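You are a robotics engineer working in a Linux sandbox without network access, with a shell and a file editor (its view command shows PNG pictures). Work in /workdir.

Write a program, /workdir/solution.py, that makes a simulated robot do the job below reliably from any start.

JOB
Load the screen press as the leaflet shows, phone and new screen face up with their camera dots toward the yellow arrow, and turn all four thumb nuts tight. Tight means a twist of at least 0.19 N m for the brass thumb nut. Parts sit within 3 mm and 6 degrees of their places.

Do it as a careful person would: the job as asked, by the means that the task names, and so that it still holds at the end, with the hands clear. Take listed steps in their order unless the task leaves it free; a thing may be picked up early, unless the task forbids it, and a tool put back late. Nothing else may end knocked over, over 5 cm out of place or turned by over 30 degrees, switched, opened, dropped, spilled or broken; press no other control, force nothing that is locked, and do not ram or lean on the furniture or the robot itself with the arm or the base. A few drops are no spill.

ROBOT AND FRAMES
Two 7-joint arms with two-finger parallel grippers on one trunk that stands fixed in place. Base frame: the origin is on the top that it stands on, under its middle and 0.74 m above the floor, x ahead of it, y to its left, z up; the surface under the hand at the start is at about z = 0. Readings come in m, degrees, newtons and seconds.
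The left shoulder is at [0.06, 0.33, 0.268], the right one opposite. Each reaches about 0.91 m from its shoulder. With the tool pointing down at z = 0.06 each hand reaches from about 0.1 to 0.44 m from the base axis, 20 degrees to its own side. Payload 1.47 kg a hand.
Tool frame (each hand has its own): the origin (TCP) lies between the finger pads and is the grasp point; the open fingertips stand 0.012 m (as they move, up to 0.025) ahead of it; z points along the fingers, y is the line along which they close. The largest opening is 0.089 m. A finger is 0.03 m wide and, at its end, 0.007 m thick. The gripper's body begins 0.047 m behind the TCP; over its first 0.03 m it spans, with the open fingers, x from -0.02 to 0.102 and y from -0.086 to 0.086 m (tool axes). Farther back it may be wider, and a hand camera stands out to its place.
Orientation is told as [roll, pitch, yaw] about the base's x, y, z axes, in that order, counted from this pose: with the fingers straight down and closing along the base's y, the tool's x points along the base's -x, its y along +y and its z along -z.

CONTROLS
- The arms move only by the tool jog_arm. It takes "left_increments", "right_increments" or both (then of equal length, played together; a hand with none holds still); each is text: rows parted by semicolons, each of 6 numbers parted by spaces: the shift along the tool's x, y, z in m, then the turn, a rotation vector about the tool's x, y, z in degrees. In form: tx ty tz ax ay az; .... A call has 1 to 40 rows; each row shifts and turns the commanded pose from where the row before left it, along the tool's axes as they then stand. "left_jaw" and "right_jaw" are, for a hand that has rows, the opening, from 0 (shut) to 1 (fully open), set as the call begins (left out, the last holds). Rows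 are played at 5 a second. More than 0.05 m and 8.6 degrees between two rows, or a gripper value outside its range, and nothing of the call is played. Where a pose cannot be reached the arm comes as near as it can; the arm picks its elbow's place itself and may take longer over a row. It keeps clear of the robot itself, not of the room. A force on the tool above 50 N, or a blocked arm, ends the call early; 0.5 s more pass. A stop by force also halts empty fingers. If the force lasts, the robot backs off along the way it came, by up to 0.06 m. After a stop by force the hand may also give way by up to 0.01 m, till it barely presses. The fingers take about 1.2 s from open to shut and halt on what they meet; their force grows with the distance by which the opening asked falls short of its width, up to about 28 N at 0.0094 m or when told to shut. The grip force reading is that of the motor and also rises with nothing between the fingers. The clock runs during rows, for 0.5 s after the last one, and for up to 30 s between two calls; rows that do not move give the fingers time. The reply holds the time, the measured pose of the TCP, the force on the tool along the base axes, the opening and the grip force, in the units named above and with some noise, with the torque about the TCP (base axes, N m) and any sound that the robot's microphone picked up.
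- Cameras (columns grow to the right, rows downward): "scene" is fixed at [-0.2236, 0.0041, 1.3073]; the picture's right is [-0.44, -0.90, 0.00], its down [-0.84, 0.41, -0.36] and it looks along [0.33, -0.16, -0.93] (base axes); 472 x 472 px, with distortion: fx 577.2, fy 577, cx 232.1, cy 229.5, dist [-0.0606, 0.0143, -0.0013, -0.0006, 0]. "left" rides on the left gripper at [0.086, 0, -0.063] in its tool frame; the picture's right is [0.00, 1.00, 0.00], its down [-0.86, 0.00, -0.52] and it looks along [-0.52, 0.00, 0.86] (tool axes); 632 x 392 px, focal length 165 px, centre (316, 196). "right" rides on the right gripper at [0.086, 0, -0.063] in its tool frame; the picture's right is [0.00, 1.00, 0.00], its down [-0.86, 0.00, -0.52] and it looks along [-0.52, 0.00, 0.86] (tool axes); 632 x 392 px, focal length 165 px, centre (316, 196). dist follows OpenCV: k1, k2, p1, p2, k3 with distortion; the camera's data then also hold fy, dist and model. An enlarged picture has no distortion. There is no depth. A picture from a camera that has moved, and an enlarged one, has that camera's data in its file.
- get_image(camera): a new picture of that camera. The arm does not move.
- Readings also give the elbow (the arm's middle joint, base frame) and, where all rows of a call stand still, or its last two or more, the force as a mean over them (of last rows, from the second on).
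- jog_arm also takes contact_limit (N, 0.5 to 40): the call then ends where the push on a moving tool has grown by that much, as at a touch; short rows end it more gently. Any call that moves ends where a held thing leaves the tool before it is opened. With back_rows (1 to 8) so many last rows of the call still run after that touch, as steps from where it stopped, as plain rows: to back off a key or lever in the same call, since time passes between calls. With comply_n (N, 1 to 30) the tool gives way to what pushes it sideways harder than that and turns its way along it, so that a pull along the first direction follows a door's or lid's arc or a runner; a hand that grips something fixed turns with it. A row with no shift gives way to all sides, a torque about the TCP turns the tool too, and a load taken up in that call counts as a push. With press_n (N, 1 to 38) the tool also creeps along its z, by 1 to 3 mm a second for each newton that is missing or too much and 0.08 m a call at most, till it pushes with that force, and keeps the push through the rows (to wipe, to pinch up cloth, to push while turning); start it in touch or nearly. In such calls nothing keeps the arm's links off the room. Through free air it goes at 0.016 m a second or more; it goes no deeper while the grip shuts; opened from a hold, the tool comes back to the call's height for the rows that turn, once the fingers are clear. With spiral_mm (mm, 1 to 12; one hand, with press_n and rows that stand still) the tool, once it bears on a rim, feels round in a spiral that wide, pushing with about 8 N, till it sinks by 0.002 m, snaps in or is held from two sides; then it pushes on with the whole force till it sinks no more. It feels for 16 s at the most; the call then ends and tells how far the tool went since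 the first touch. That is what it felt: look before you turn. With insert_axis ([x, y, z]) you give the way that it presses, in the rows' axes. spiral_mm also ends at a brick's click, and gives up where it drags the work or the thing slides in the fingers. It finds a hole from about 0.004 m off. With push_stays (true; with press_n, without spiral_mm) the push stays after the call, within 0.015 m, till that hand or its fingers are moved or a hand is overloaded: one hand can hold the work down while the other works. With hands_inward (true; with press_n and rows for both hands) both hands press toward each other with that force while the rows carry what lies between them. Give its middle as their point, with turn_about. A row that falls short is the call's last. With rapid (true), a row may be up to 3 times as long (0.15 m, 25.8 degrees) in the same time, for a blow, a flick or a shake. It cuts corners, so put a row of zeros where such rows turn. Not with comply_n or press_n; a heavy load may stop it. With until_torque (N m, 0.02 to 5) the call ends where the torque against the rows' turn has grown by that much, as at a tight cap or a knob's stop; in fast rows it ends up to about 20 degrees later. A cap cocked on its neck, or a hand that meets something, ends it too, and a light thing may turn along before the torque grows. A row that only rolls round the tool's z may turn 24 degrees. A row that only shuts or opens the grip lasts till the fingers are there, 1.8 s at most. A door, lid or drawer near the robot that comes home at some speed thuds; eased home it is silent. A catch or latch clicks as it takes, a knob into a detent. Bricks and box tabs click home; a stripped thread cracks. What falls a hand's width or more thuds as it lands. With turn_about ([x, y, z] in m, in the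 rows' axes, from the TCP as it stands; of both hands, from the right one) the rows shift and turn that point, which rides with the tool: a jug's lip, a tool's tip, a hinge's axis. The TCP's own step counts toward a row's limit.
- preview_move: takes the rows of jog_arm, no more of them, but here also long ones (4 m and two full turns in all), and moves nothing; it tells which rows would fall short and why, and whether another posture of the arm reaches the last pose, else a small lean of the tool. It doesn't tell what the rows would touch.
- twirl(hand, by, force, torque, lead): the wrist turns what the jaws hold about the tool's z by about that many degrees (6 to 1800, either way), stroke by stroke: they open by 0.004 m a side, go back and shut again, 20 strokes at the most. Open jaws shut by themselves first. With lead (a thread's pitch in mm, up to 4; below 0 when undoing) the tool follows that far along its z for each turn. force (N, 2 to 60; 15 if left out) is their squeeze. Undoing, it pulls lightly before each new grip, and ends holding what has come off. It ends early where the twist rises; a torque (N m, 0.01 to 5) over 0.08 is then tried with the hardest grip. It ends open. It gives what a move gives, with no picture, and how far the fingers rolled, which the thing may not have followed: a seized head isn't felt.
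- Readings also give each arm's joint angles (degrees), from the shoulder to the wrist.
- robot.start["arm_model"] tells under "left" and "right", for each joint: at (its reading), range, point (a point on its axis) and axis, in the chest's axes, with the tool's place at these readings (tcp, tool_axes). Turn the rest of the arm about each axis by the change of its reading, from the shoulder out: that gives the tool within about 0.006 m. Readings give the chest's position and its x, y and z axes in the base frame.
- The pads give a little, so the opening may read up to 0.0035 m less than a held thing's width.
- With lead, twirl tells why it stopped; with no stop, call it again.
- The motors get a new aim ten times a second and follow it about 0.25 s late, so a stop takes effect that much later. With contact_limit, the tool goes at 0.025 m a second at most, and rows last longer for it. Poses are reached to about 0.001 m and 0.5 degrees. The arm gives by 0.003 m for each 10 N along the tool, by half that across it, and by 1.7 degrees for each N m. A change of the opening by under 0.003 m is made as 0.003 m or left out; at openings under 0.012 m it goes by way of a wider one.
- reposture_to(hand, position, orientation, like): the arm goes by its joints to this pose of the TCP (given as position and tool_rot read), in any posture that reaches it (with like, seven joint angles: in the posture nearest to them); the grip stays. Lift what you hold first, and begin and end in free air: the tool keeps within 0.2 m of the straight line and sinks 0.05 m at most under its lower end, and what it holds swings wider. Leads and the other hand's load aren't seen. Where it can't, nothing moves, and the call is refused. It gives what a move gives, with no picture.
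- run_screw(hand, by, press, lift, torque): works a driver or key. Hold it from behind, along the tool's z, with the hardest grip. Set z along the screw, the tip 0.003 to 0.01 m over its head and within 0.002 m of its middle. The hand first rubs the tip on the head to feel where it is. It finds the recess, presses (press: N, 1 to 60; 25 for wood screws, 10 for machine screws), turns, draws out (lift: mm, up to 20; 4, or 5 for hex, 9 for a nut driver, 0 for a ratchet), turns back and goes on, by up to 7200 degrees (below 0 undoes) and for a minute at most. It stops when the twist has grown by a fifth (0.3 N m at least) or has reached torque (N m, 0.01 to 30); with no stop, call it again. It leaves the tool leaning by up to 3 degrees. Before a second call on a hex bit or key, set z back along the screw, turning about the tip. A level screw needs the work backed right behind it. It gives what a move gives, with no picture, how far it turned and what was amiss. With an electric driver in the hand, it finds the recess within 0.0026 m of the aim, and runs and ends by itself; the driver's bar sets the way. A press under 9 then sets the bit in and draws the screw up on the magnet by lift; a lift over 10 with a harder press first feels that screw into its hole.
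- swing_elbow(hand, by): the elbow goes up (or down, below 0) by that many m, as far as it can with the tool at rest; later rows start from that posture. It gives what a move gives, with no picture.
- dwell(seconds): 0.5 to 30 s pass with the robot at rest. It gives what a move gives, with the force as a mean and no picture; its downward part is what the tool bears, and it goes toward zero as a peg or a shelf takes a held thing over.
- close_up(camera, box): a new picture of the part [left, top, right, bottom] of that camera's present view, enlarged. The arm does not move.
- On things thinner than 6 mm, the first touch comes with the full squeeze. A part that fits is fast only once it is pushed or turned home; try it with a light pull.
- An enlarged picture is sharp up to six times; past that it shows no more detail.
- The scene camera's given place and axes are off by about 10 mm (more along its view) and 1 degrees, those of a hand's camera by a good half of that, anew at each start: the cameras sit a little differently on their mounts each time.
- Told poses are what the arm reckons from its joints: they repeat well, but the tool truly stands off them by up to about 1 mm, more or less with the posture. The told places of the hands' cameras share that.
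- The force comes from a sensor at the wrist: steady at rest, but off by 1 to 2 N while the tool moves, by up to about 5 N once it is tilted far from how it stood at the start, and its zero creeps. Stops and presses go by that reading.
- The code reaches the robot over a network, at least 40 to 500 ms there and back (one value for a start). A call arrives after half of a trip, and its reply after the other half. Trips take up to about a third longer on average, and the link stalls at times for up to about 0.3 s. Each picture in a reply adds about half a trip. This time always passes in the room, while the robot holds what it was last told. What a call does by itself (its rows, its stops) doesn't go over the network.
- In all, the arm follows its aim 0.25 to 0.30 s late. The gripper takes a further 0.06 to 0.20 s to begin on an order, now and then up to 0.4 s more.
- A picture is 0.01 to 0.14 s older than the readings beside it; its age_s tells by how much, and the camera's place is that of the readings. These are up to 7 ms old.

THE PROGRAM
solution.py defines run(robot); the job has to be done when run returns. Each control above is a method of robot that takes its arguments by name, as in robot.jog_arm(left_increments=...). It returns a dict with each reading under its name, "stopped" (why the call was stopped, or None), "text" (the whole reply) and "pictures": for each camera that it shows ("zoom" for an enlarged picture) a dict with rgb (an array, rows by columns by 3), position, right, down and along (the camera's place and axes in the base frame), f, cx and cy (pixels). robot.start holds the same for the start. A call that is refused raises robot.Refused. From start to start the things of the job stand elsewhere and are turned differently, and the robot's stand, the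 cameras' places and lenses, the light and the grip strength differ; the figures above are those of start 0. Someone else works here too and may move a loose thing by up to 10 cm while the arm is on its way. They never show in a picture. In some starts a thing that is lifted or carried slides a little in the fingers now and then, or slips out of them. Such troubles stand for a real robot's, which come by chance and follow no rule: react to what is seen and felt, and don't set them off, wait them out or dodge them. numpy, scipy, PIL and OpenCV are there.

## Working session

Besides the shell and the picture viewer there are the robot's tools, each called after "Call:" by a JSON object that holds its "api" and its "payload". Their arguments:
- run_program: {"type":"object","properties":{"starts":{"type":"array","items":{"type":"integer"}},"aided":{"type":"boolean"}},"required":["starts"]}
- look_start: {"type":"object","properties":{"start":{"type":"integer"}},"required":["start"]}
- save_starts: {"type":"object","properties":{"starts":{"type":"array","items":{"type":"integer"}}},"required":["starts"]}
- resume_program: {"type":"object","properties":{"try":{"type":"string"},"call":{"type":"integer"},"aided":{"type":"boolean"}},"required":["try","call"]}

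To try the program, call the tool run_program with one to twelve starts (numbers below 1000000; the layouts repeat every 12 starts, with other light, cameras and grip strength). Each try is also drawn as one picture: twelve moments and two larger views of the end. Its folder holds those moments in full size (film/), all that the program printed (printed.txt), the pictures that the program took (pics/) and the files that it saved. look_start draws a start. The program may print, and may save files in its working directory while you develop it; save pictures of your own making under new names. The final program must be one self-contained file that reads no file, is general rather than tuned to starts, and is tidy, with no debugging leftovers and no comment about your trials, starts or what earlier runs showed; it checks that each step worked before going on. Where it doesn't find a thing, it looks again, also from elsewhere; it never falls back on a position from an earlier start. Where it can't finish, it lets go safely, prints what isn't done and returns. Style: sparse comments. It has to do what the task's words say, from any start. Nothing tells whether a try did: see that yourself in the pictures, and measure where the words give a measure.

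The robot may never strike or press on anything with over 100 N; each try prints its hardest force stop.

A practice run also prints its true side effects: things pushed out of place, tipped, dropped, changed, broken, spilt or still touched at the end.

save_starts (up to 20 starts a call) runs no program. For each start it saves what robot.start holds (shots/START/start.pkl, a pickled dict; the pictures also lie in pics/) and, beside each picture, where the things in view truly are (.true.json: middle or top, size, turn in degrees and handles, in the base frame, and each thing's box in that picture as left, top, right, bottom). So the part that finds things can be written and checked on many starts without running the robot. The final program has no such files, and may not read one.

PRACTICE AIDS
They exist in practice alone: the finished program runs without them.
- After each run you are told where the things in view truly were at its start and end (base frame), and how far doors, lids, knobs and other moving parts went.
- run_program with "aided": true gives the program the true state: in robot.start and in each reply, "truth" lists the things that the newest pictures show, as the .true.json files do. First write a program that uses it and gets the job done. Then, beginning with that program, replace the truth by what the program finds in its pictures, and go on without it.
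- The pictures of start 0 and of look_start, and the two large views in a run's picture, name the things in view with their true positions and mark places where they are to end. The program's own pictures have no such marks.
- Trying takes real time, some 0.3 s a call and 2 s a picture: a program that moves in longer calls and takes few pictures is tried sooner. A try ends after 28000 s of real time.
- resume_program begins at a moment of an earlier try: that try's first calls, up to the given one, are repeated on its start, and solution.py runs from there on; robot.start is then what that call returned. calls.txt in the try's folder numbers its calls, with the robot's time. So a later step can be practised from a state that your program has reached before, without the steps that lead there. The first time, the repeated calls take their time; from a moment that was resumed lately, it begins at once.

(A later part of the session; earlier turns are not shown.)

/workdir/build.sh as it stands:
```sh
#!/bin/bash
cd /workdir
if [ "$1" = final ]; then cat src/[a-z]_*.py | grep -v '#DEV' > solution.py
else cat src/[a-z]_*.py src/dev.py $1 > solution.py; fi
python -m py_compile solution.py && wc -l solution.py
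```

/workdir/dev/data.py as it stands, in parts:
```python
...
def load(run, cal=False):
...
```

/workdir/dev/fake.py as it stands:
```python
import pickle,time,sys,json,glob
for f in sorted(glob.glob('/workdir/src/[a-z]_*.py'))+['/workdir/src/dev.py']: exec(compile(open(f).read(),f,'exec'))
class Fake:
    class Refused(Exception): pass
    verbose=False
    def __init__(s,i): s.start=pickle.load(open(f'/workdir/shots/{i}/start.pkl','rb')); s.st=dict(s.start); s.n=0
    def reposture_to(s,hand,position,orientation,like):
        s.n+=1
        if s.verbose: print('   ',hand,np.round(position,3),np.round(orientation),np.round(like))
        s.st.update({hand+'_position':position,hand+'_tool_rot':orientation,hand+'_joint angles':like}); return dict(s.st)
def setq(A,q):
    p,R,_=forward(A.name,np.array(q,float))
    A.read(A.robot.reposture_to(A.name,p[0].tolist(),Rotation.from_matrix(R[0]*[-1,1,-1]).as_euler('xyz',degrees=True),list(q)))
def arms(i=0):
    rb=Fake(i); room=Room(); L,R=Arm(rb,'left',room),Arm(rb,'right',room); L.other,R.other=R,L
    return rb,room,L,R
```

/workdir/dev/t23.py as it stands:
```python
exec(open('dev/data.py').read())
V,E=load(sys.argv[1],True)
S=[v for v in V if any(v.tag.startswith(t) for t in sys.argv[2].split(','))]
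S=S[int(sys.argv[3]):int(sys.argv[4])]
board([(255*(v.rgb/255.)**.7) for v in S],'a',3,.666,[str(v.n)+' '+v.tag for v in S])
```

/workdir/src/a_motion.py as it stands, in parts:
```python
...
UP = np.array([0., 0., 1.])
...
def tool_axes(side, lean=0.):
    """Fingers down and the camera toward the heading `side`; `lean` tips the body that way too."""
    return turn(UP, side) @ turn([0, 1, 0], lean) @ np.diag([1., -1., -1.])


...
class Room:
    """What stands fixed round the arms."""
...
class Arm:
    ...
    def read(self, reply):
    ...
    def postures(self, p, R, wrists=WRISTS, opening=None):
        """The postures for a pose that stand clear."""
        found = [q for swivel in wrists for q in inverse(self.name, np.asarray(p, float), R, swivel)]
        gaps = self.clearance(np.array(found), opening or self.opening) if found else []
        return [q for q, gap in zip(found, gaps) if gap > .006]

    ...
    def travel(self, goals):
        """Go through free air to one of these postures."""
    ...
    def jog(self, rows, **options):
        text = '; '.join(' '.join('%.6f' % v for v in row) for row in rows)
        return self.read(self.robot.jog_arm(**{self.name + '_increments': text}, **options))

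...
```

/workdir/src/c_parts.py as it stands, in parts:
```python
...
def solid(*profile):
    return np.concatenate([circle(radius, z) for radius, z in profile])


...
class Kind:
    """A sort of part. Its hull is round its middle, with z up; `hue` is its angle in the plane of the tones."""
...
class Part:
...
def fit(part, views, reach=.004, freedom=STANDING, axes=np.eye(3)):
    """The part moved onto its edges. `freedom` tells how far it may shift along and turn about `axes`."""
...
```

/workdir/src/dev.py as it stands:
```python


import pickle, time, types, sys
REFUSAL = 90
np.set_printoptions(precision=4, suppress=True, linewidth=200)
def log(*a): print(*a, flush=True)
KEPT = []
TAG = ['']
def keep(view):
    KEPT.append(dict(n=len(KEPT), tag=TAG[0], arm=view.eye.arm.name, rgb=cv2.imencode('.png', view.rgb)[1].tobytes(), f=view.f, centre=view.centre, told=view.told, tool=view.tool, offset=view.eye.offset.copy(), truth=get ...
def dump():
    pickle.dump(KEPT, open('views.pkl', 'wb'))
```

```bash
cd /workdir; sed -n '38,150p' runs/026_start27/printed.txt | cut -c1-150; python dev/t23.py 026_start27 'near thumb,hover thumb' 0 9; cp v/a.png v/b.png;  python dev/t23.py 026_start25 'press,survey' 0 12
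```

```text
red peg [0.402 0.06  0.016] 0.75
  seen left [0.4017 0.0598 0.0166] [0.1 0.2 0.5] 0.84 2
  near 105 0 True [ 0.5 -1.3 -3.3] 0.94 [0. 0. 0.] 0.75 [ 47.   9.  -8. 136.   2.  35. 141.]
   held [0.83 0.51 0.31] [-0.  -0.6 -0. ] 0.7 0.0082
   held [0.76 0.55 0.3 ] [ 0.  -0.5 -0. ] 0.71 0.0082
   held [1.01 0.43 0.43] [ 0. -1. -0.] 0.75 0.0082
   lower [ 0.19 -0.15 10.2 ] [-0.   0.4 -0.1]
   lower [ 1.79 -0.35 10.5 ] [-0.3  0.4  0.1]
   lower [0.29 0.45 1.5 ] [ 1.4 -1.4 -0.1]
  seated 22 short 1.5 [ 62.  28.   1. 112.  -1.  40.  87.]
  check [-0.6 -0.6 -0.1] 0.72 t 354.4
bed mat [ 0.15  -0.043  0.015] 0.92
  seen right [ 0.149  -0.0427  0.0142] [-0.7 -0.2 -0.5] 0.82 2
  near -9 0 True [0.3 0.2 0.7] 0.78 [ 0.  0. -0.] 0.8 [ 18.  27.  68. 136. 139. -41. -54.]
   held [ 0.16 -0.31 -1.03] [0.1 0.1 0.2] 0.71 0.0581
   held [-1.64 -0.81  0.21] [ 0.1 -1.9  0.3] 0.61 0.0581
   held [-0.04 -1.26  0.32] [ 0.1 -0.9 -0.1] 0.73 0.0581
   lower [-0.42 -0.86  1.69] [ 0.2 -0.4  0.5]
  seated 0 short 1.7 [-26.  20.  82. 150. 141. -33. -91.]
  check [-0.6  0.   0.1] 0.8 t 404.5
phone [0.163 0.046 0.017] 0.95
  seen left [0.1635 0.0457 0.0171] [ 0.3 -0.2 -0.2] 0.91 2
  near -9 0 True [ 0.5 -0.4  0.7] 0.9 [ 0.1 -0.2 -0.2] 0.87 [ 70. -11.   0. 162.  -0.  29.  61.]
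   held [ 0.16  0.36 -0.57] [ 0.  -0.2  0.1] 0.91 0.0581
   held [-0.01  0.4  -0.26] [ 0.  -0.3 -0.1] 0.89 0.0581
   held [-0.59  0.13 -0.28] [ 0.1 -0.3  0.2] 0.94 0.0581
   lower [ 0.85  0.44 -0.46] [ 0.2 -0.2  1.2]
  seated 0 short -0.5 [ 69.  27.   2. 114.  -1.  39.  72.]
  check [0.4 0.1 0.5] 0.92 t 451.5
new screen [ 0.184 -0.285  0.014] 0.89
refused right [-124.   24.   93.  128.  151.  -57.  -59.] [-121.   34.  155.  163.  162.  -50. -130.] [ 0.184 -0.285  0.125] it found no way there; no
refused right [-121.   30.  123.  146.  155.  -54.  -93.] [-121.   34.  155.  163.  162.  -50. -130.] [ 0.184 -0.285  0.125] it found no way there; no
refused right [-114.   36.  136.  155.  154.  -54. -105.] [-121.   34.  155.  163.  162.  -50. -130.] [ 0.184 -0.285  0.125] it found no way there; no
refused right [-114.   36.  136.  155.  154.  -54. -105.] [-117.   35.  145.  159.  158.  -52. -118.] [ 0.209 -0.293  0.136] it found no way there; no
refused right [  61.  -34.  -26.  163.  161.  -50. -129.] [ 61. -34. -26. 163. 161. -50. -79.] [ 0.184 -0.285  0.125] it found no way there; nothing m
  seen right [ 0.1844 -0.285   0.0142] [0.2 0.  0.5] 0.9 1
  near 0 0 True [ 0.   0.1 -0.6] 0.91 [ 0.   0.  -0.4] 0.89 [  65.  -18.  -34.  167.  159.  -30. -129.]
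   held [ 0.   -0.57 -0.32] [-0.   0.2 -0.1] 0.91 0.0581
   held [-0.12 -0.66  0.07] [-0.1 -0.2 -0. ] 0.87 0.0581
   held [-0.69 -0.41  0.29] [-0.  -0.2  0. ] 0.86 0.0581
   lower [-0.17 -0.26  0.03] [-0.2  0.2 -0.1]
  seated 0 short 0.0 [152. -17. -98. 149. 147. -33. -98.]
  check [-0.1 -0.   0. ] 0.88 t 508.6
cushion pad [ 0.185 -0.375  0.015] 0.78
  seen right [ 0.1849 -0.3756  0.0154] [-0.3 -0.6  0.2] 0.82 1
refused right [  24.  -34.  -28.  163.  160.  -50. -167.] [ -60.  -34.   25.  163. -162.  -49.  130.] [ 0.185 -0.376  0.125] it found no way there; no
refused right [-18. -34.  -1. 163.  -1. -50. -19.] [ -60.  -34.   25.  163. -162.  -49.  130.] [ 0.185 -0.376  0.125] it found no way there; nothing m
refused right [-36. -33.   9. 163. -81. -48.  55.] [ -60.  -34.   25.  163. -162.  -49.  130.] [ 0.185 -0.376  0.125] it found no way there; nothing m
refused right [ -47.  -33.   16.  163. -122.  -48.   92.] [ -60.  -34.   25.  163. -162.  -49.  130.] [ 0.185 -0.376  0.125] it found no way there; no
refused right [ -54.  -34.   21.  163. -141.  -49.  110.] [ -60.  -34.   25.  163. -162.  -49.  130.] [ 0.185 -0.376  0.125] it found no way there; no
refused right [ -58.  -34.   24.  163. -151.  -50.  119.] [ -60.  -34.   25.  163. -162.  -49.  130.] [ 0.185 -0.376  0.125] it found no way there; no
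refused right [ 112.   37. -150.  164. -157.  -51.  122.] [ 112.   37. -150.  164. -157.  -51.   72.] [ 0.185 -0.376  0.125] it found no way there; no
  seen right [ 0.1847 -0.3752  0.0158] [-0.3  0.4  0.4] 0.83 1
  near 0 0 True [ 0.8 -0.2  0.3] 0.78 [ 0.5 -0.1  0.5] 0.74 [ 103.   22. -138.  168. -152.  -32.  119.]
   held [ 0.39 -0.49  0.45] [-0.1  0.5  0.5] 0.75 0.0581
   held [-0.2  -0.22  1.58] [-0.1  0.2 -0.1] 0.82 0.0581
refused right [ 115.   43. -114.  117. -141.  -85.  121.] [ 118.  -20.  -63.  144.  156.  -47. -107.] [ 0.231 -0.171  0.125] it found no way there; no
refused right [ 115.   43. -114.  117. -141.  -85.  121.] [117.  12. -89. 131.   7. -66.   7.] [ 0.536 -0.047  0.566] it found no way there; nothing m
refused right [116.  10. -87. 131.   8. -66.   5.] [ 118.  -20.  -63.  144.  156.  -47. -107.] [ 0.231 -0.171  0.125] it found no way there; nothing m
refused right [116.  10. -87. 131.   8. -66.   5.] [117.  -5. -75. 138.  82. -57. -51.] [ 0.535 -0.242  0.32 ] it found no way there; nothing moved
   held [ 0.35 -0.38  2.58] [-0.1 -1.1  0. ] 0.72 0.0581
   lower [ 0.38 -0.17  1.47] [ 0.6 -0.1  0.9]
  seated 0 short 1.5 [149. -18. -95. 149. 148. -34. -99.]
  check [-0.   0.7  0.2] 0.78 t 588.7
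pressure plate [ 0.185 -0.465  0.017] 0.94
  seen right [ 0.185  -0.4649  0.0168] [-0.1 -0.  -0.1] 0.85 2
  near 0 0 True [ 0.2 -0.2  0.3] 0.93 [-0.  -0.1 -0.1] 0.87 [  8.  -9. -50. 157. 166. -30. 151.]
   held [ 0.47 -0.48 -0.33] [-0.   0.1  0.3] 0.81 0.0581
   held [ 0.49 -0.76 -0.28] [ 0.   0.3 -0. ] 0.86 0.0581
   held [ 0.02 -0.78 -0.05] [ 0.  -0.1  0.1] 0.75 0.0581
   lower [-0.38  0.01 -0.45] [-0.   0.1  0.7]
  seated 0 short -0.4 [148. -17. -93. 149. 148. -34. -99.]
  check [0.4 0.7 0.3] 0.81 t 640.2
white sleeve [ 0.4   -0.147  0.012] 0.92
  seen right [ 0.3995 -0.1477  0.0127] [-0.4 -0.5  0.3] 0.92 2
  near -120 0 True [ 0.4  0.3 -0.7] 0.85 [ 0.  -0.  -0.1] 0.88 [-11.  36.  54. 115. 142. -49.   4.]
   held [-0.19  1.    0.46] [ 0.   0.3 -0. ] 0.79 0.0136
   held [-0.33  0.77  0.84] [0.  0.3 0. ] 0.79 0.0136
refused right [-17.  30.  60. 112. 148. -56.  -1.] [ 89. -27. -35. 157. 160. -48. 154.] [ 0.186 -0.22   0.125] it found no way there; nothing moved
   held [ 0.17 -0.66  0.36] [-0.   0.1 -0. ] 0.85 0.0136
   lower [ 0.23 -0.28  0.01] [ 0.3 -0.5  0.1]
  seated 97 short 0.0 [ 87. -10. -40. 160. 167. -29. 141.]
  check [-0.5  0.1  0.3] 0.73 t 694.7
white sleeve [ 0.27  -0.057  0.012] 0.94
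  seen right [ 0.2706 -0.057   0.0121] [ 0.3 -0.2 -0.4] 0.91 2
  near 180 0 True [-0.7 -0.1  0.7] 0.93 [ 0.  -0.  -0.1] 0.91 [  8.  29.  57. 125. 144. -44.  89.]
   held [ 0.71  0.52 -0.27] [ 0.   0.4 -0. ] 0.87 0.0136
   held [ 0.49  0.63 -0.25] [0.  0.7 0. ] 0.73 0.0136
   held [-0.02 -0.69 -0.01] [0.  0.5 0. ] 0.83 0.0136
   lower [-0.21 -0.37 46.44] [-0.  -0.  -0.2]
   lower [ 1.49 -1.07 -0.76] [0.2 0.1 0.4]
  seated 90 short -0.8 [-43.  15.  80. 147. 151. -33. 150.]
  check [ 0.7 -0.1  0.1] 0.74 t 751.8
white sleeve [0.433 0.145 0.012] 0.91
  seen left [0.435  0.1461 0.0121] [ 2.5  1.1 -0.4] 0.93 2
  near 120 0 True [ 0.1 -0.  -0.4] 0.85 [-0.  -0.  -0.2] 0.89 [ 22.   8.   4. 140.  -1.  33. 146.]
   held [ 0.25 -0.32  0.6 ] [ 0.   0.3 -0. ] 0.75 0.0136
   held [-0.07 -0.31  0.65] [0.  0.1 0. ] 0.79 0.0136
   held [-0.13 -0.21  0.94] [ 0.   0.2 -0. ] 0.84 0.0136
   lower [0.47 0.09 0.1 ] [0.  0.  0.4]
  seated -87 short 0.1 [ 74.  16.   0. 129.  -1.  35. -12.]
  check [0.  0.3 0.1] 0.72 t 800.5
white sleeve [0.313 0.218 0.012] 0.93
  seen left [0.3135 0.2184 0.0125] [ 0.1 -0.   0.1] 0.91 2
  near -15 0 True [ 0.2 -0.  -0.1] 0.93 [ 0.   0.  -0.2] 0.91 [ 24. -18.  -1. 168.  -0.  30.   9.]
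   held [0.39 0.47 0.07] [ 0.  -0.5  0. ] 0.85 0.0139
   held [ 0.4  -0.07  0.14] [-0.  -0.6 -0. ] 0.84 0.0139
   held [0.57 0.27 0.71] [-0.  -0.1 -0. ] 0.86 0.0139
   lower [ 0.23 -0.44 -0.35] [ 0.  -0.2  0.2]
  seated 99 short -0.3 [ 63.  21.   2. 121.  -1.  38. 164.]
  check [-0.3  0.5  0.2] 0.73 t 851.3
cross bar [ 0.295 -0.333  0.017] 0.86
  seen right [ 0.2953 -0.3332  0.0156] [ 0.8 -0.1 -1.2] 0.81 2
```

View /workdir/v/b.png

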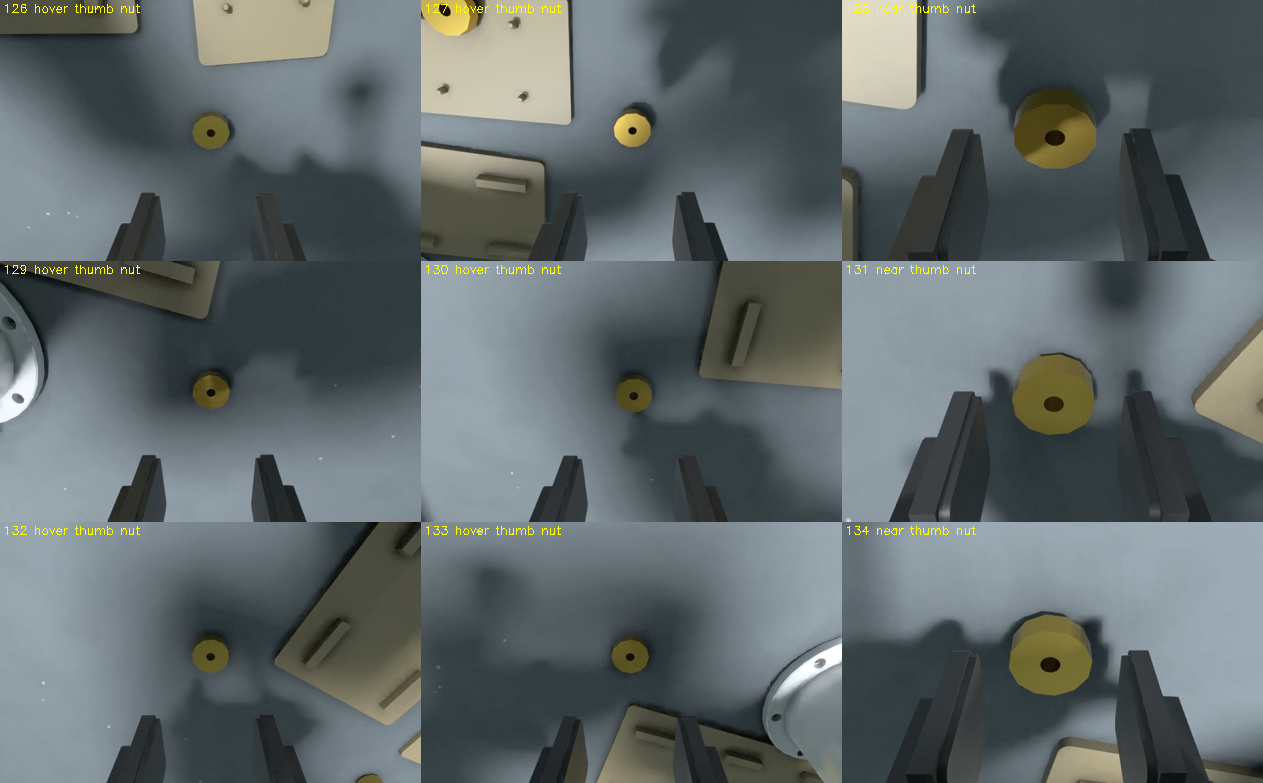

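View /workdir/v/a.png

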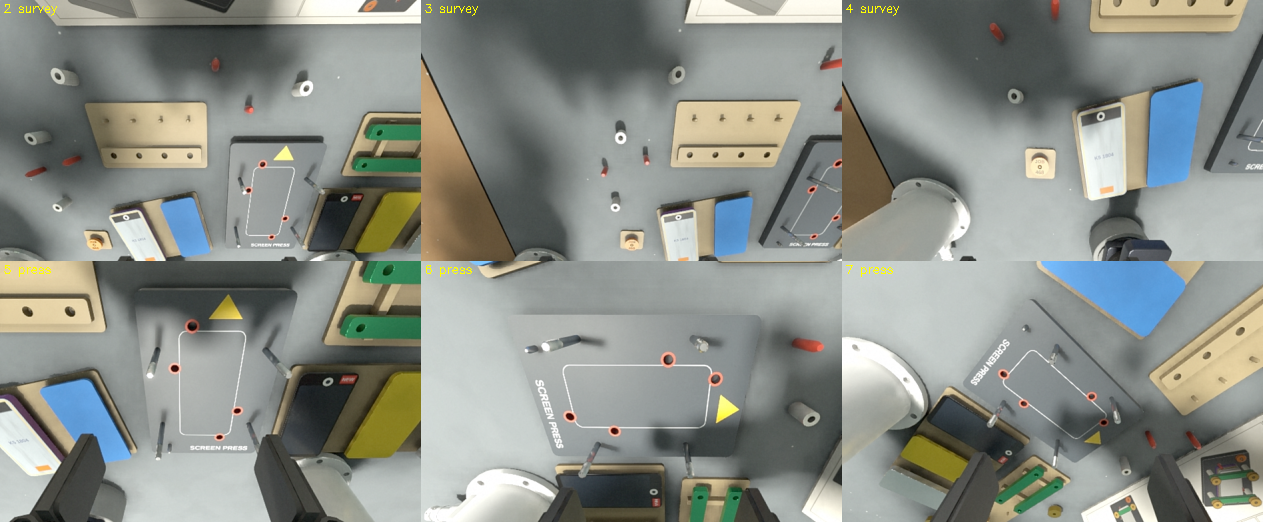

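```bash
cd /workdir; cat > /tmp/m.py <<'E'

def run(robot):
    room=Room(); A=Arm(robot,'right',room); A.other=Arm(robot,'left',room)
    def show(tag,p,R): print('%-8s'%tag,'%.1f'%A.reply['t'],((A.p-p)*1e3).round(1),Rotation.from_matrix(A.R@R.T).as_rotvec(degrees=True).round(1))
    for p,side in (([.27,-.13,.125],90),([.19,-.22,.125],100)):
        p=np.array(p); R=tool_axes(side)
        A.travel(A.postures(p,R,[-150])); show('swing',p,R)
        for k in range(2): A.jog([np.zeros(6)]); show('zero',p,R)
        for d,kw in ((.02,{}),(.02,{}),(.004,{}),(.002,{}),(.01,dict(contact_limit=3)),(-.003,{}),(.003,dict(contact_limit=3))):
            A.jog([[0,0,d,0,0,0]],**kw); p=p-d*UP; show('dz%.0f'%(d*1e3),p,R)
            if d in (.02,.01): A.jog([np.zeros(6)]); show(' zero',p,R)
        for d in (.0003,.0003,-.0006):
            A.jog([[d,0,0,0,0,0]]); p=p+d*R[:,0]; show('dx%.1f'%(d*1e3),p,R)
        A.jog([[0,0,-.03,0,0,0]]*2)
E
./build.sh /tmp/m.py; cat > dev/t24.py <<'E'
exec(open('dev/data.py').read())
V,E=load('026_start27',True); S=[v for v in V if 'thumb' in v.tag]
for i in range(0,12,3):
    vs=S[i:i+3]; res=[]
    for r in (.0115,.012,.0125,.013):
        for h in (.011,.012,.013,.014):
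            k=Kind('n',1,solid((r,-h/2),(r,h/2)),77); f=fit(Part(k,np.r_[vs[0].tool[0][:2],h/2]),vs,.003,(.003,.003,.0002,0,0,0)); res.append((round(f.match,2),r,h))
    print(sorted(res)[::-1][:4])
E
python dev/t24.py
```

```text
1353 solution.py
[(np.float64(0.56), 0.0125, 0.013), (np.float64(0.54), 0.0125, 0.012), (np.float64(0.53), 0.013, 0.012), (np.float64(0.53), 0.013, 0.011)]
[(np.float64(0.63), 0.0125, 0.013), (np.float64(0.62), 0.013, 0.012), (np.float64(0.61), 0.012, 0.014), (np.float64(0.6), 0.013, 0.013)]
[(np.float64(0.59), 0.013, 0.012), (np.float64(0.59), 0.013, 0.011), (np.float64(0.58), 0.0125, 0.013), (np.float64(0.57), 0.0125, 0.012)]
[(np.float64(0.58), 0.0125, 0.012), (np.float64(0.57), 0.013, 0.011), (np.float64(0.57), 0.0125, 0.013), (np.float64(0.56), 0.013, 0.012)]
```

Call:
{"api": "resume_program", "payload": {"try": "016_start27", "call": 65}}

```text
start 27: the program ran to its end; ended at 147 s after 34 calls; force stops 0; side effects: pr peg1 is still touched; picture: runs/027_start27/film.png
truly, at the start (base frame, m): blue bed mat middle [0.149, -0.043, 0.015], turned -99.0 degrees; purple phone body middle [0.164, 0.046, 0.017], turned -99.0 degrees; new glass screen middle [0.185, -0.286, 0.014], turned -90.0 degrees; yellow cushion pad middle [0.185, -0.376, 0.015], turned -90.0 degrees; silver pressure plate middle [0.186, -0.466, 0.017], turned -90.0 degrees; red stop peg middle [0.397, -0.095, 0.016], turned -47.0 degrees; white spacer sleeve middle [0.436, 0.146, 0.012], turned 135.0 degrees; red stop peg middle [0.401, -0.257, 0.016], turned 118.0 degrees; white spacer sleeve middle [0.271, -0.058, 0.012], turned -147.0 degrees; red stop peg middle [0.415, 0.008, 0.016], turned -9.0 degrees; white spacer sleeve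 middle [0.314, 0.219, 0.012], turned 121.0 degrees; red stop peg middle [0.402, 0.06, 0.016], turned -92.0 degrees; white spacer sleeve middle [0.4, -0.148, 0.012], turned -17.0 degrees; green cross bar middle [0.296, -0.334, 0.017], turned -86.0 degrees; green cross bar middle [0.337, -0.331, 0.017], turned -86.0 degrees; orange job token middle [0.343, 0.159, 0.016], turned -80.0 degrees
truly, at the end (base frame, m): blue bed mat middle [0.149, -0.043, 0.015], turned -99.0 degrees; purple phone body middle [0.164, 0.046, 0.017], turned -99.0 degrees; new glass screen middle [0.185, -0.286, 0.014], turned -90.0 degrees; yellow cushion pad middle [0.185, -0.376, 0.015], turned -90.0 degrees; silver pressure plate middle [0.186, -0.466, 0.017], turned -90.0 degrees; red stop peg middle [0.397, -0.095, 0.016], turned -47.0 degrees; white spacer sleeve middle [0.436, 0.146, 0.012], turned 135.0 degrees; red stop peg middle [0.193, -0.216, 0.133], turned -16.0 degrees; white spacer sleeve middle [0.271, -0.058, 0.012], turned -147.0 degrees; red stop peg middle [0.415, 0.008, 0.016], turned -9.0 degrees; white spacer sleeve middle [0.314, 0.219, 0.012], turned 121.0 degrees; red stop peg middle [0.402, 0.06, 0.016], turned -92.0 degrees; white spacer sleeve middle [0.4, -0.148, 0.012], turned -17.0 degrees; green cross bar middle [0.296, -0.334, 0.017], turned -86.0 degrees; green cross bar middle [0.337, -0.331, 0.017], turned -86.0 degrees; orange job token middle [0.343, 0.159, 0.016], turned -80.0 degrees
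swing    114.0 [ 0.3 -0.3  0.2] [ 0.2 -0.2  0.1]
zero     115.0 [ 0.  -0.4  0.1] [ 0.2 -0.2  0.2]
zero     115.9 [ 0.1 -0.4  0.1] [ 0.2 -0.2  0.2]
dz20     116.8 [-1.   0.3 -0.8] [0.1 0.  0.2]
 zero    117.8 [-0.7  0.1 -0.5] [0.  0.  0.2]
dz20     118.7 [-0.3  0.   3.4] [ 0.  -0.1  0.2]
 zero    119.7 [-0.3  0.   3.4] [ 0.  -0.1  0.2]
dz4      120.6 [-0.4  0.   7.4] [-0.1 -0.2  0.2]
dz2      121.5 [-0.4  0.1  9.3] [-0.1 -0.3  0.2]
dz10     122.6 [-0.6 -0.2 19.5] [-0.1 -0.3  0.2]
 zero    123.5 [-0.6 -0.1 19.5] [-0.1 -0.3  0.2]
dz-3     124.5 [-0.6  0.  19.2] [-0.1 -0.3  0.2]
dz3      125.8 [-0.4 -0.4 19.5] [-0.1 -0.3  0.2]
dx0.3    126.7 [ 0.3  0.1 19.4] [-0.1 -0.3  0.2]
dx0.3    127.6 [ 0.3 -0.3 19.4] [-0.1 -0.3  0.2]
dx-0.6   128.6 [ 0.3  0.3 19.4] [-0.1 -0.3  0.2]
swing    131.8 [-0.7 -0.2  0.3] [-0.1  0.1 -0.1]
zero     132.7 [-0.4  0.1  0.4] [-0.1  0.1 -0.1]
zero     133.7 [-0.4  0.1  0.4] [-0.1  0.1 -0.1]
dz20     134.6 [-0.3 -0.1  0.2] [-0.1  0.1 -0.1]
 zero    135.5 [-0.1  0.  -0.1] [-0.1  0.2 -0.1]
dz20     136.5 [0.6 2.4 8.5] [ 0.1  0.3 -0.2]
 zero    137.4 [1.  2.5 8.3] [ 0.1  0.3 -0.2]
dz4      138.4 [3.  2.4 7.4] [ 0.  -0.2 -0.1]
dz2      139.3 [3.  2.5 9.3] [-0.1 -0.1 -0.1]
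dz10     140.4 [ 3.1  2.5 19.4] [-0.1 -0.  -0.2]
 zero    141.3 [ 3.1  2.5 19.4] [-0.1 -0.  -0.1]
dz-3     142.2 [ 3.2  2.3 19.2] [-0.1 -0.1 -0.1]
dz3      143.2 [ 3.   2.5 19.4] [-0.1 -0.  -0.1]
dx0.3    144.1 [ 3.1  2.2 19.4] [-0.1 -0.  -0.1]
dx0.3    145.1 [ 3.1  1.9 19.4] [-0.1 -0.  -0.1]
dx-0.6   146.0 [ 3.   2.5 19.4] [-0.1 -0.  -0.1]
```

```bash
cd /workdir && cat build.sh && wc -l src/*.py && cat src/a_motion.py
```

```text
#!/bin/bash
cd /workdir
if [ "$1" = final ]; then cat src/[a-z]_*.py | grep -v '#DEV' > solution.py
else cat src/[a-z]_*.py src/dev.py $1 > solution.py; fi
python -m py_compile solution.py && wc -l solution.py
  376 src/a_motion.py
   94 src/b_camera.py
  234 src/c_parts.py
  165 src/d_find.py
   12 src/dev.py
  458 src/e_job.py
 1339 total
"""Load the screen press as its leaflet shows and tighten the four thumb nuts."""
import collections
import functools
import heapq
import itertools
import math

import cv2
import numpy as np
from scipy.ndimage import gaussian_filter1d, map_coordinates
from scipy.optimize import least_squares
from scipy.spatial.transform import Rotation

UP = np.array([0., 0., 1.])
OPEN = .0889
HOVER = .125
CLUTTER = .066


class Trouble(Exception):
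    """A step did not work, but may be tried again."""


class Unreachable(Trouble):
    """The arm has no way to a pose."""


class Hopeless(Exception):
    """The job cannot go on."""


def unit(v):
    return v / np.linalg.norm(v, axis=-1, keepdims=True)


def wrap(a):
    return (a + 180) % 360 - 180


def turn(axis, degrees):
    return Rotation.from_rotvec(np.radians(degrees) * np.asarray(axis, float)).as_matrix()


def heading(v):
    return math.degrees(math.atan2(v[1], v[0]))


def level(degrees):
    return np.array([math.cos(math.radians(degrees)), math.sin(math.radians(degrees)), 0.])


def tool_axes(side, lean=0.):
    """Fingers down and the camera toward the heading `side`; `lean` tips the body that way too."""
    return turn(UP, side) @ turn([0, 1, 0], lean) @ np.diag([1., -1., -1.])


def tip_depth(opening):
    """How far the fingertips stand ahead of the TCP."""
    return math.sqrt(.055 ** 2 - (.0355 - (OPEN - opening) / 2) ** 2) - .0300


# ---------------------------------------------------------------- kinematics

SHOULDER = {'left': np.array([.06, .33, .268]), 'right': np.array([.06, -.33, .268])}
SENSE = {'left': -1, 'right': 1}
UPPER, FORE = np.array([.0525, 0, .293]), np.array([-.0775, 0, .3425])
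WRIST_OFFSET, HAND_LENGTH = .076, .2468
LOW = np.array([-175, -116, -175, -3, -175, -95, -175.])
HIGH = np.array([175, 118, 175, 181, 175, 178, 175.])
PLAIN_WRISTS = (0, 25, -25)
FOLDED_WRISTS = (-150, -165, -143, -135, -120, 150, 165, 135)
WRISTS = PLAIN_WRISTS + FOLDED_WRISTS


def forward(name, q):
    """TCP, tool axes and balls (x, y, z, radius) round the links, for rows of joint angles."""
    q = np.radians(np.atleast_2d(q))
    R, frames = np.eye(3), []
    for j in range(7):
        R = R @ Rotation.from_rotvec(q[:, j, None] * ([0, 1, 0] if j % 2 else SENSE[name] * UP)).as_matrix()
        frames.append(R)
    shoulder = SHOULDER[name]
    elbow = shoulder + frames[2] @ UPPER
    wrist = elbow + frames[3] @ FORE
    neck = wrist - WRIST_OFFSET * frames[5][:, :, 0]
    links = ((shoulder, 0, [(0, s * .045, 0, .06) for s in (-1, 1)]),
             (shoulder, 2, [(0, 0, z, .058) for z in (.1, .2)]),
             (elbow, 3, [(0, s * .045, 0, .058) for s in (-1, 1)] + [(-.0775, 0, z, .052) for z in (.06, .15, .24)]),
             (wrist, 4, [(0, s * .045, 0, .05) for s in (-1, 1)]),
             (neck, 6, [(0, 0, z, .045) for z in (0, .05, .1)]))
    balls = [np.c_[base + frames[j] @ b[:3], np.full(len(q), b[3])] for base, j, some in links for b in some]
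    return neck + HAND_LENGTH * R[:, :, 2], R * [-1, -1, 1], np.stack(balls, 1)


def inverse(name, p, R, swivel):
    """Joint angles for a pose. The wrist stands `swivel` degrees round the tool from the shoulder's side."""
    sense, z = SENSE[name], R[:, 2]
    neck = p - HAND_LENGTH * z
    back = (SHOULDER[name] - neck) * [1, 1, 0]
    aside = turn(-z, swivel * sense) @ unit(back - z * (back @ z))
    wrist, axis6 = neck + WRIST_OFFSET * aside, np.cross(z, aside)
    span = np.linalg.norm(wrist - SHOULDER[name])
    upper, fore = np.linalg.norm(UPPER), np.linalg.norm(FORE)
    if not abs(upper - fore) < span < upper + fore:
        return []
    line = (wrist - SHOULDER[name]) / span
    bend = math.acos((span ** 2 + fore ** 2 - upper ** 2) / (2 * span * fore)) + math.atan2(-FORE[0], FORE[2])
    flat = line - axis6 * (line @ axis6)
    c = math.cos(bend) / np.linalg.norm(flat)
    if abs(c) > 1:
        return []
    across = math.sqrt(1 - c * c) * np.cross(axis6, unit(flat))
    axis5 = c * unit(flat) - across * np.sign(across[2])
    axis4 = unit(np.cross(line, axis5))
    elbow = wrist - FORE[2] * axis5 - FORE[0] * np.cross(axis4, axis5)
    axis3 = turn(axis4, -math.degrees(math.atan2(UPPER[0], UPPER[2]))) @ unit(elbow - SHOULDER[name])

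    def angle(a, b, axis):
        return math.degrees(math.atan2(np.cross(a, b) @ axis, a @ b))

    rest = [angle(axis3, axis5, axis4) % 360, sense * angle(axis4, axis6, axis5), angle(axis5, z, axis6),
            sense * angle(axis6, -R[:, 1], z)]
    axis2 = unit(np.cross(UP, axis3))
    found = [np.r_[sense * angle(np.array([0, 1., 0]), a, UP), angle(UP, axis3, a), sense * angle(a, axis4, axis3), rest]
             for a in (-axis2, axis2)]
    return [q for q in found if (q > LOW + 5).all() and (q < HIGH - [5, 5, 5, 3, 5, 5, 8]).all()]


def finger_points(opening):
    tip, y = tip_depth(opening), opening / 2
    side = [(x, y + t, tip - up) for x in np.linspace(-.015, .015, 7)
            for t, up in ((.001, 0), (.007, 0), (.007, .007), (.0125, .013), (.0125, .025), (.0125, .036), (.019, .046))]
    return np.array([(a, s * b, c) for a, b, c in side for s in (-1, 1)])


def body_points(opening):
    points = [(x * half, y, z) for half, z in ((.02, -.042), (.026, -.07), (.034, -.1))
              for x in (-1, 1) for y in np.linspace(-.052, .052, 5)]
    points += [(0, s * (.054 + .37 * opening), -.035 - .35 * opening) for s in (-1, 1)]
    points += [(x, y, z) for x, z in ((.075, -.055), (.102, -.047), (.106, -.075), (.09, -.12), (.06, -.13))
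               for y in (-.018, .018)]
    points += [(-.055, y, z) for y in (-.015, .015) for z in (-.08, -.12)]
    return np.array(points)


def box_distance(P, middle, half):
    d = np.abs(P - middle) - half
    return np.linalg.norm(np.maximum(d, 0), axis=-1) + np.minimum(d.max(-1), 0)


def post_distance(P, xy, radius, top):
    d = np.stack([np.linalg.norm(P[..., :2] - xy[:2], axis=-1) - radius, P[..., 2] - top], -1)
    return np.linalg.norm(np.maximum(d, 0), axis=-1) + np.minimum(d.max(-1), 0)


class Room:
    """What stands fixed round the arms."""
    LEAFLET_WIDTH, LEAFLET_HEIGHT, LEAFLET_SLOPE = .43, .262, 58.

    def __init__(self):
        self.leaflet = None

    def leaflet_distance(self, P):
        foot, facing, half = (np.array([.43, -.15, 0]), 0., .33) if self.leaflet is None else self.leaflet
        d = (P - foot) @ turn(UP, facing)
        slope = level(self.LEAFLET_SLOPE)
        d = np.stack([d[..., 2] * slope[0] - d[..., 0] * slope[1], np.abs(d[..., 1]) - half,
                      d[..., 2] - self.LEAFLET_HEIGHT], -1)
        return np.linalg.norm(np.maximum(d, 0), axis=-1) + np.minimum(d.max(-1), 0)

    def distance(self, P):
        """Distance from the walls, the furniture behind, the leaflet and the trunk."""
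        x, y, z = np.moveaxis(P, -1, 0)
        mast = np.hypot(x + .015 + .25 * np.maximum(z - .125, 0), y) - .024
        return np.min([.625 - x, y + .82, .56 - y, np.maximum(x + .15, z - .36), self.leaflet_distance(P), mast,
                       post_distance(P, np.zeros(2), .052, .05), post_distance(P, np.zeros(2), .042, .09),
                       box_distance(P, [-.019, 0, .106], [.091, .027, .022])], 0)

    def shows(self, camera, P):
        """Whether points lie on the bench with nothing fixed in front of them."""
        ray = P[..., None, :] + np.linspace(0, .8, 12)[:, None] * (camera - P[..., None, :])
        gap = np.min([self.distance(ray)] + [self.column_distance(ray, name) for name in SHOULDER], 0).min(-1)
        return (gap > 0) & (P[..., 0] > -.13) & (P[..., 1] < .325)

    @staticmethod
    def column_distance(P, name):
        base = SHOULDER[name]
        guard = np.maximum(np.minimum(post_distance(P, base, .08, .1), post_distance(P, base, .069, .13)), .033 - P[..., 2])
        return np.min([post_distance(P, base, .065, .014), post_distance(P, base, .048, .33), guard,
                       box_distance(P, base * [1, 1, 0] + [-.06, 0, .02], [.045, .03, .03])], 0)


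class Arm:
    def __init__(self, robot, name, room):
        self.robot, self.name, self.room = robot, name, room
        self.other = None
        self.load = np.empty((0, 3))
        self.read(robot.start)
        self.jaw = self.opening

    def read(self, reply):
        name = self.name
        self.reply = reply
        self.p = np.array(reply[name + '_position'], float)
        self.R = Rotation.from_euler('xyz', reply[name + '_tool_rot'], degrees=True).as_matrix() * [-1, 1, -1]
        self.q = np.array(reply[name + '_joint angles'], float)
        self.opening = reply[name + '_opening']
        self.force = np.array(reply.get(name + '_mean force', reply[name + '_force']), float)
        self.torque = np.array(reply[name + '_wrist_torque'], float)
        return reply

    def hand_clearance(self, P):
        """Distance of points of this hand from the room and from the robot's other parts."""
        balls = forward(self.other.name, self.other.q)[2][0]
        hand = self.other.p + np.array([[0, 0, 0], [0, 0, -.06], [.07, 0, -.08]]) @ self.other.R.T
        balls = np.r_[balls, np.c_[hand, [.06, .09, .05]]]
        other = (np.linalg.norm(P[..., None, :] - balls[:, :3], axis=-1) - balls[:, 3]).min(-1) - .045
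        return np.min([self.room.distance(P), other] + [self.room.column_distance(P, n) for n in SHOULDER], 0)

    def clearance(self, q, opening, floor=-1., load=None):
        """Least distance from anything, for each row of joint angles."""
        p, R, balls = forward(self.name, q)
        points = np.r_[body_points(opening), finger_points(opening)[::5], self.load if load is None else load]
        P = p[:, None] + points @ R.transpose(0, 2, 1)
        links = balls[:, 2:]
        fixed = np.minimum(self.hand_clearance(links[:, 2:, :3]) - links[:, 2:, 3] - .004, links[:, 2:, 2] - .12).min(1)
        end = np.concatenate([np.dstack([P, np.zeros(P.shape[:2])]), balls[:, 9:]], 1)
        own = np.linalg.norm(end[:, :, None, :3] - balls[:, None, :4, :3], axis=-1) - end[..., 3:] - balls[:, None, :4, 3]
        fore = np.linalg.norm(P[:, :, None] - balls[:, None, 6:9, :3], axis=-1) - balls[:, None, 6:9, 3]
        return np.min([self.hand_clearance(P).min(1), fixed, own.min((1, 2)) + .01, fore.min((1, 2)) + .01,
                       P[..., 2].min(1) - floor], 0)

    def postures(self, p, R, wrists=WRISTS, opening=None):
        """The postures for a pose that stand clear."""
        found = [q for swivel in wrists for q in inverse(self.name, np.asarray(p, float), R, swivel)]
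        gaps = self.clearance(np.array(found), opening or self.opening) if found else []
        return [q for q, gap in zip(found, gaps) if gap > .006]

    def way_is_free(self, a, b):
        steps = np.linspace(0, 1, int(np.abs(b - a).max() / 4) + 3)
        gap = self.clearance(a + steps[:, None] * (b - a), self.opening, CLUTTER)
        return (gap >= np.minimum(.012, min(gap[0], gap[-1]) - .001)).all()

    def stations(self, count):
        """Postures in free air by which a way may go."""
        found, rng = [], np.random.default_rng(count)
        while len(found) < count:
            bearing, swivel = rng.uniform(-70, 45) * SENSE[self.name], rng.choice(WRISTS)
            p = SHOULDER[self.name] * [1, 1, 0] + rng.uniform(.2, .36) * level(bearing) + rng.uniform(.15, .3) * UP
            found += inverse(self.name, p, tool_axes(bearing + swivel * SENSE[self.name]), swivel)
        return found

    def swivel(self, q):
        balls = forward(self.name, q)[2][0, :, :3]
        wrist, neck = balls[9:11].mean(0), balls[11]
        return wrap(heading(wrist - neck) - heading(SHOULDER[self.name] - neck)) * SENSE[self.name]

    def raised(self, q):
        """Like postures, with the hand higher or farther out in the open."""
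        (p,), (R,), _ = forward(self.name, q)
        inward = SHOULDER[self.name] * [1, .8, 0] + [.24, 0, .2] - p
        return [k for shift in (.05 * UP, .11 * UP, .07 * unit(inward) + .02 * UP, .6 * inward)
                for k in inverse(self.name, p + shift, R, self.swivel(q)) if np.abs(k - q).max() < 90]

    def way(self, goals, barred, stations=12):
        """The shortest free way to one of these postures, as a list of postures."""
        start, first = self.q, goals[0]
        middle = self.stations(stations) + [start, first]
        nodes = [start] + goals + self.raised(start) + [k for q in goals[:4] for k in self.raised(q)]
        nodes += [np.r_[q[:6], like[6]] for q in middle for like in (start, first)]
        nodes = np.array(nodes)
        steps = np.abs(nodes[:, None] - nodes).max(-1) + 25
        to_go = np.where(np.isin(range(len(nodes)), range(1, len(goals) + 1)), 0, steps[:, 1:len(goals) + 1].min(1))
        usable = self.clearance(nodes, self.opening, CLUTTER) > .008
        usable[:len(goals) + 1] = True
        queue, reached = [(0, 0, [0])], set()
        while queue:
            _, length, path = heapq.heappop(queue)
            here = path[-1]
            if here in reached:
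                continue
            if here:
                edge = nodes[path[-2:]]
                if any(np.abs(edge - bar).max() < 3 for bar in barred) or not self.way_is_free(*edge):
                    continue
                if here <= len(goals):
                    return nodes[path[1:]]
            reached.add(here)
            for k in np.flatnonzero(usable):
                heapq.heappush(queue, (length + steps[here, k] + to_go[k], length + steps[here, k], path + [k]))
        if stations < 100:
            return self.way(goals, barred, stations * 3)
        raise Unreachable('the %s arm finds no way' % self.name)

    def swing(self, q):
        """Go straight by the joints to a posture; tells whether the robot would."""
        (p,), (R,), _ = forward(self.name, q)
        angles = Rotation.from_matrix(R * [-1, 1, -1]).as_euler('xyz', degrees=True)
        try:
            reply = self.read(self.robot.reposture_to(hand=self.name, position=p.tolist(), orientation=angles.tolist(),
                                                      like=q.tolist()))
        except self.robot.Refused:
            log('refused', self.name, self.q.round(), q.round(), p.round(3), str(sys.exception())[:REFUSAL])  #DEV
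            return False
        if np.abs(q - self.q).max() > 25: log('other posture', self.name, q.round(), self.q)  #DEV
        if reply['stopped']:
            raise Trouble(reply['stopped'])
        return True

    def swing_by_halves(self, q):
        """The robot takes some ways only in short stretches."""
        middle = (self.q + q) / 2
        return self.swing(q) or np.abs(q - self.q).max() > 16 and self.swing_by_halves(middle) and self.swing_by_halves(q)

    def travel(self, goals):
        """Go through free air to one of these postures."""
        goals, barred = list(goals), []
        while goals and len(barred) < 10:
            goals.sort(key=lambda q: np.abs(q - self.q).max())
            if np.abs(goals[0] - self.q).max() < .2:
                return
            for refused in self.way(goals, barred):
                before = self.q
                if not self.swing_by_halves(refused):
                    break
            else:
                return
            barred += [np.array([before, refused]), np.array([self.q, refused])]
            if np.abs(refused - self.q).max() < 50 or sum((bar[1] == refused).all() for bar in barred) > 2:
                goals = [q for q in goals if np.abs(q - refused).max() > 10]
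        raise Unreachable('the %s arm is refused its way' % self.name)

    def jog(self, rows, **options):
        text = '; '.join(' '.join('%.6f' % v for v in row) for row in rows)
        return self.read(self.robot.jog_arm(**{self.name + '_increments': text}, **options))

    def follow(self, places, axes, rest=1, **options):
        """Jog through a row of poses."""
        poses = list(zip(places, axes)) + [(places[-1], axes[-1])] * rest
        for first in range(0, len(poses), 40):
            some = poses[first:first + 40]
            reply = self.jog([np.r_[(b - a) @ A, Rotation.from_matrix(A.T @ B).as_rotvec(degrees=True)]
                              for (a, A), (b, B) in zip([(self.p, self.R)] + some, some)], **options)
            if reply['stopped']:
                break
        return reply

    def move(self, p, R=None, step=.03, **options):
        """Go in a straight line; returns why the move was stopped, if it was."""
        spin = np.zeros(3) if R is None else Rotation.from_matrix(self.R.T @ R).as_rotvec(degrees=True)
        n = int(max(np.linalg.norm(p - self.p) / step, np.linalg.norm(spin) / 7)) + 1
        shares = np.arange(1, n + 1) / n
        return self.follow([self.p + t * (p - self.p) for t in shares], [self.R @ turn(spin, t) for t in shares],
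                           **options)['stopped']

    def go(self, p, R=None, **options):
        stopped = self.move(p, R, **options)
        if stopped or np.linalg.norm(self.p - p) > .005:
            raise Trouble(stopped or 'the %s arm fell short' % self.name)

    def settle(self, p, R, within=.0002):
        for _ in range(4):
            askew = np.degrees(Rotation.from_matrix(self.R.T @ R).magnitude())
            if np.linalg.norm(self.p - p) < within and askew < .25:
                break
            self.go(p, R, rest=2)

    def grip(self, opening):
        self.jaw = float(np.clip(opening, 0, OPEN))
        rows = 3 + int(abs(self.opening - self.jaw) / .014)
        self.jog([np.zeros(6)] * rows, **{self.name + '_jaw': self.jaw / OPEN})

    def park(self):
        p = np.array([.32, .37, .17] if self.name == 'left' else [.27, -.55, .16])
        if np.linalg.norm(self.p - p) > .02:
            self.travel([q for side in range(0, 360, 45) for q in self.postures(p, tool_axes(side), (0, -150, 150))])
```

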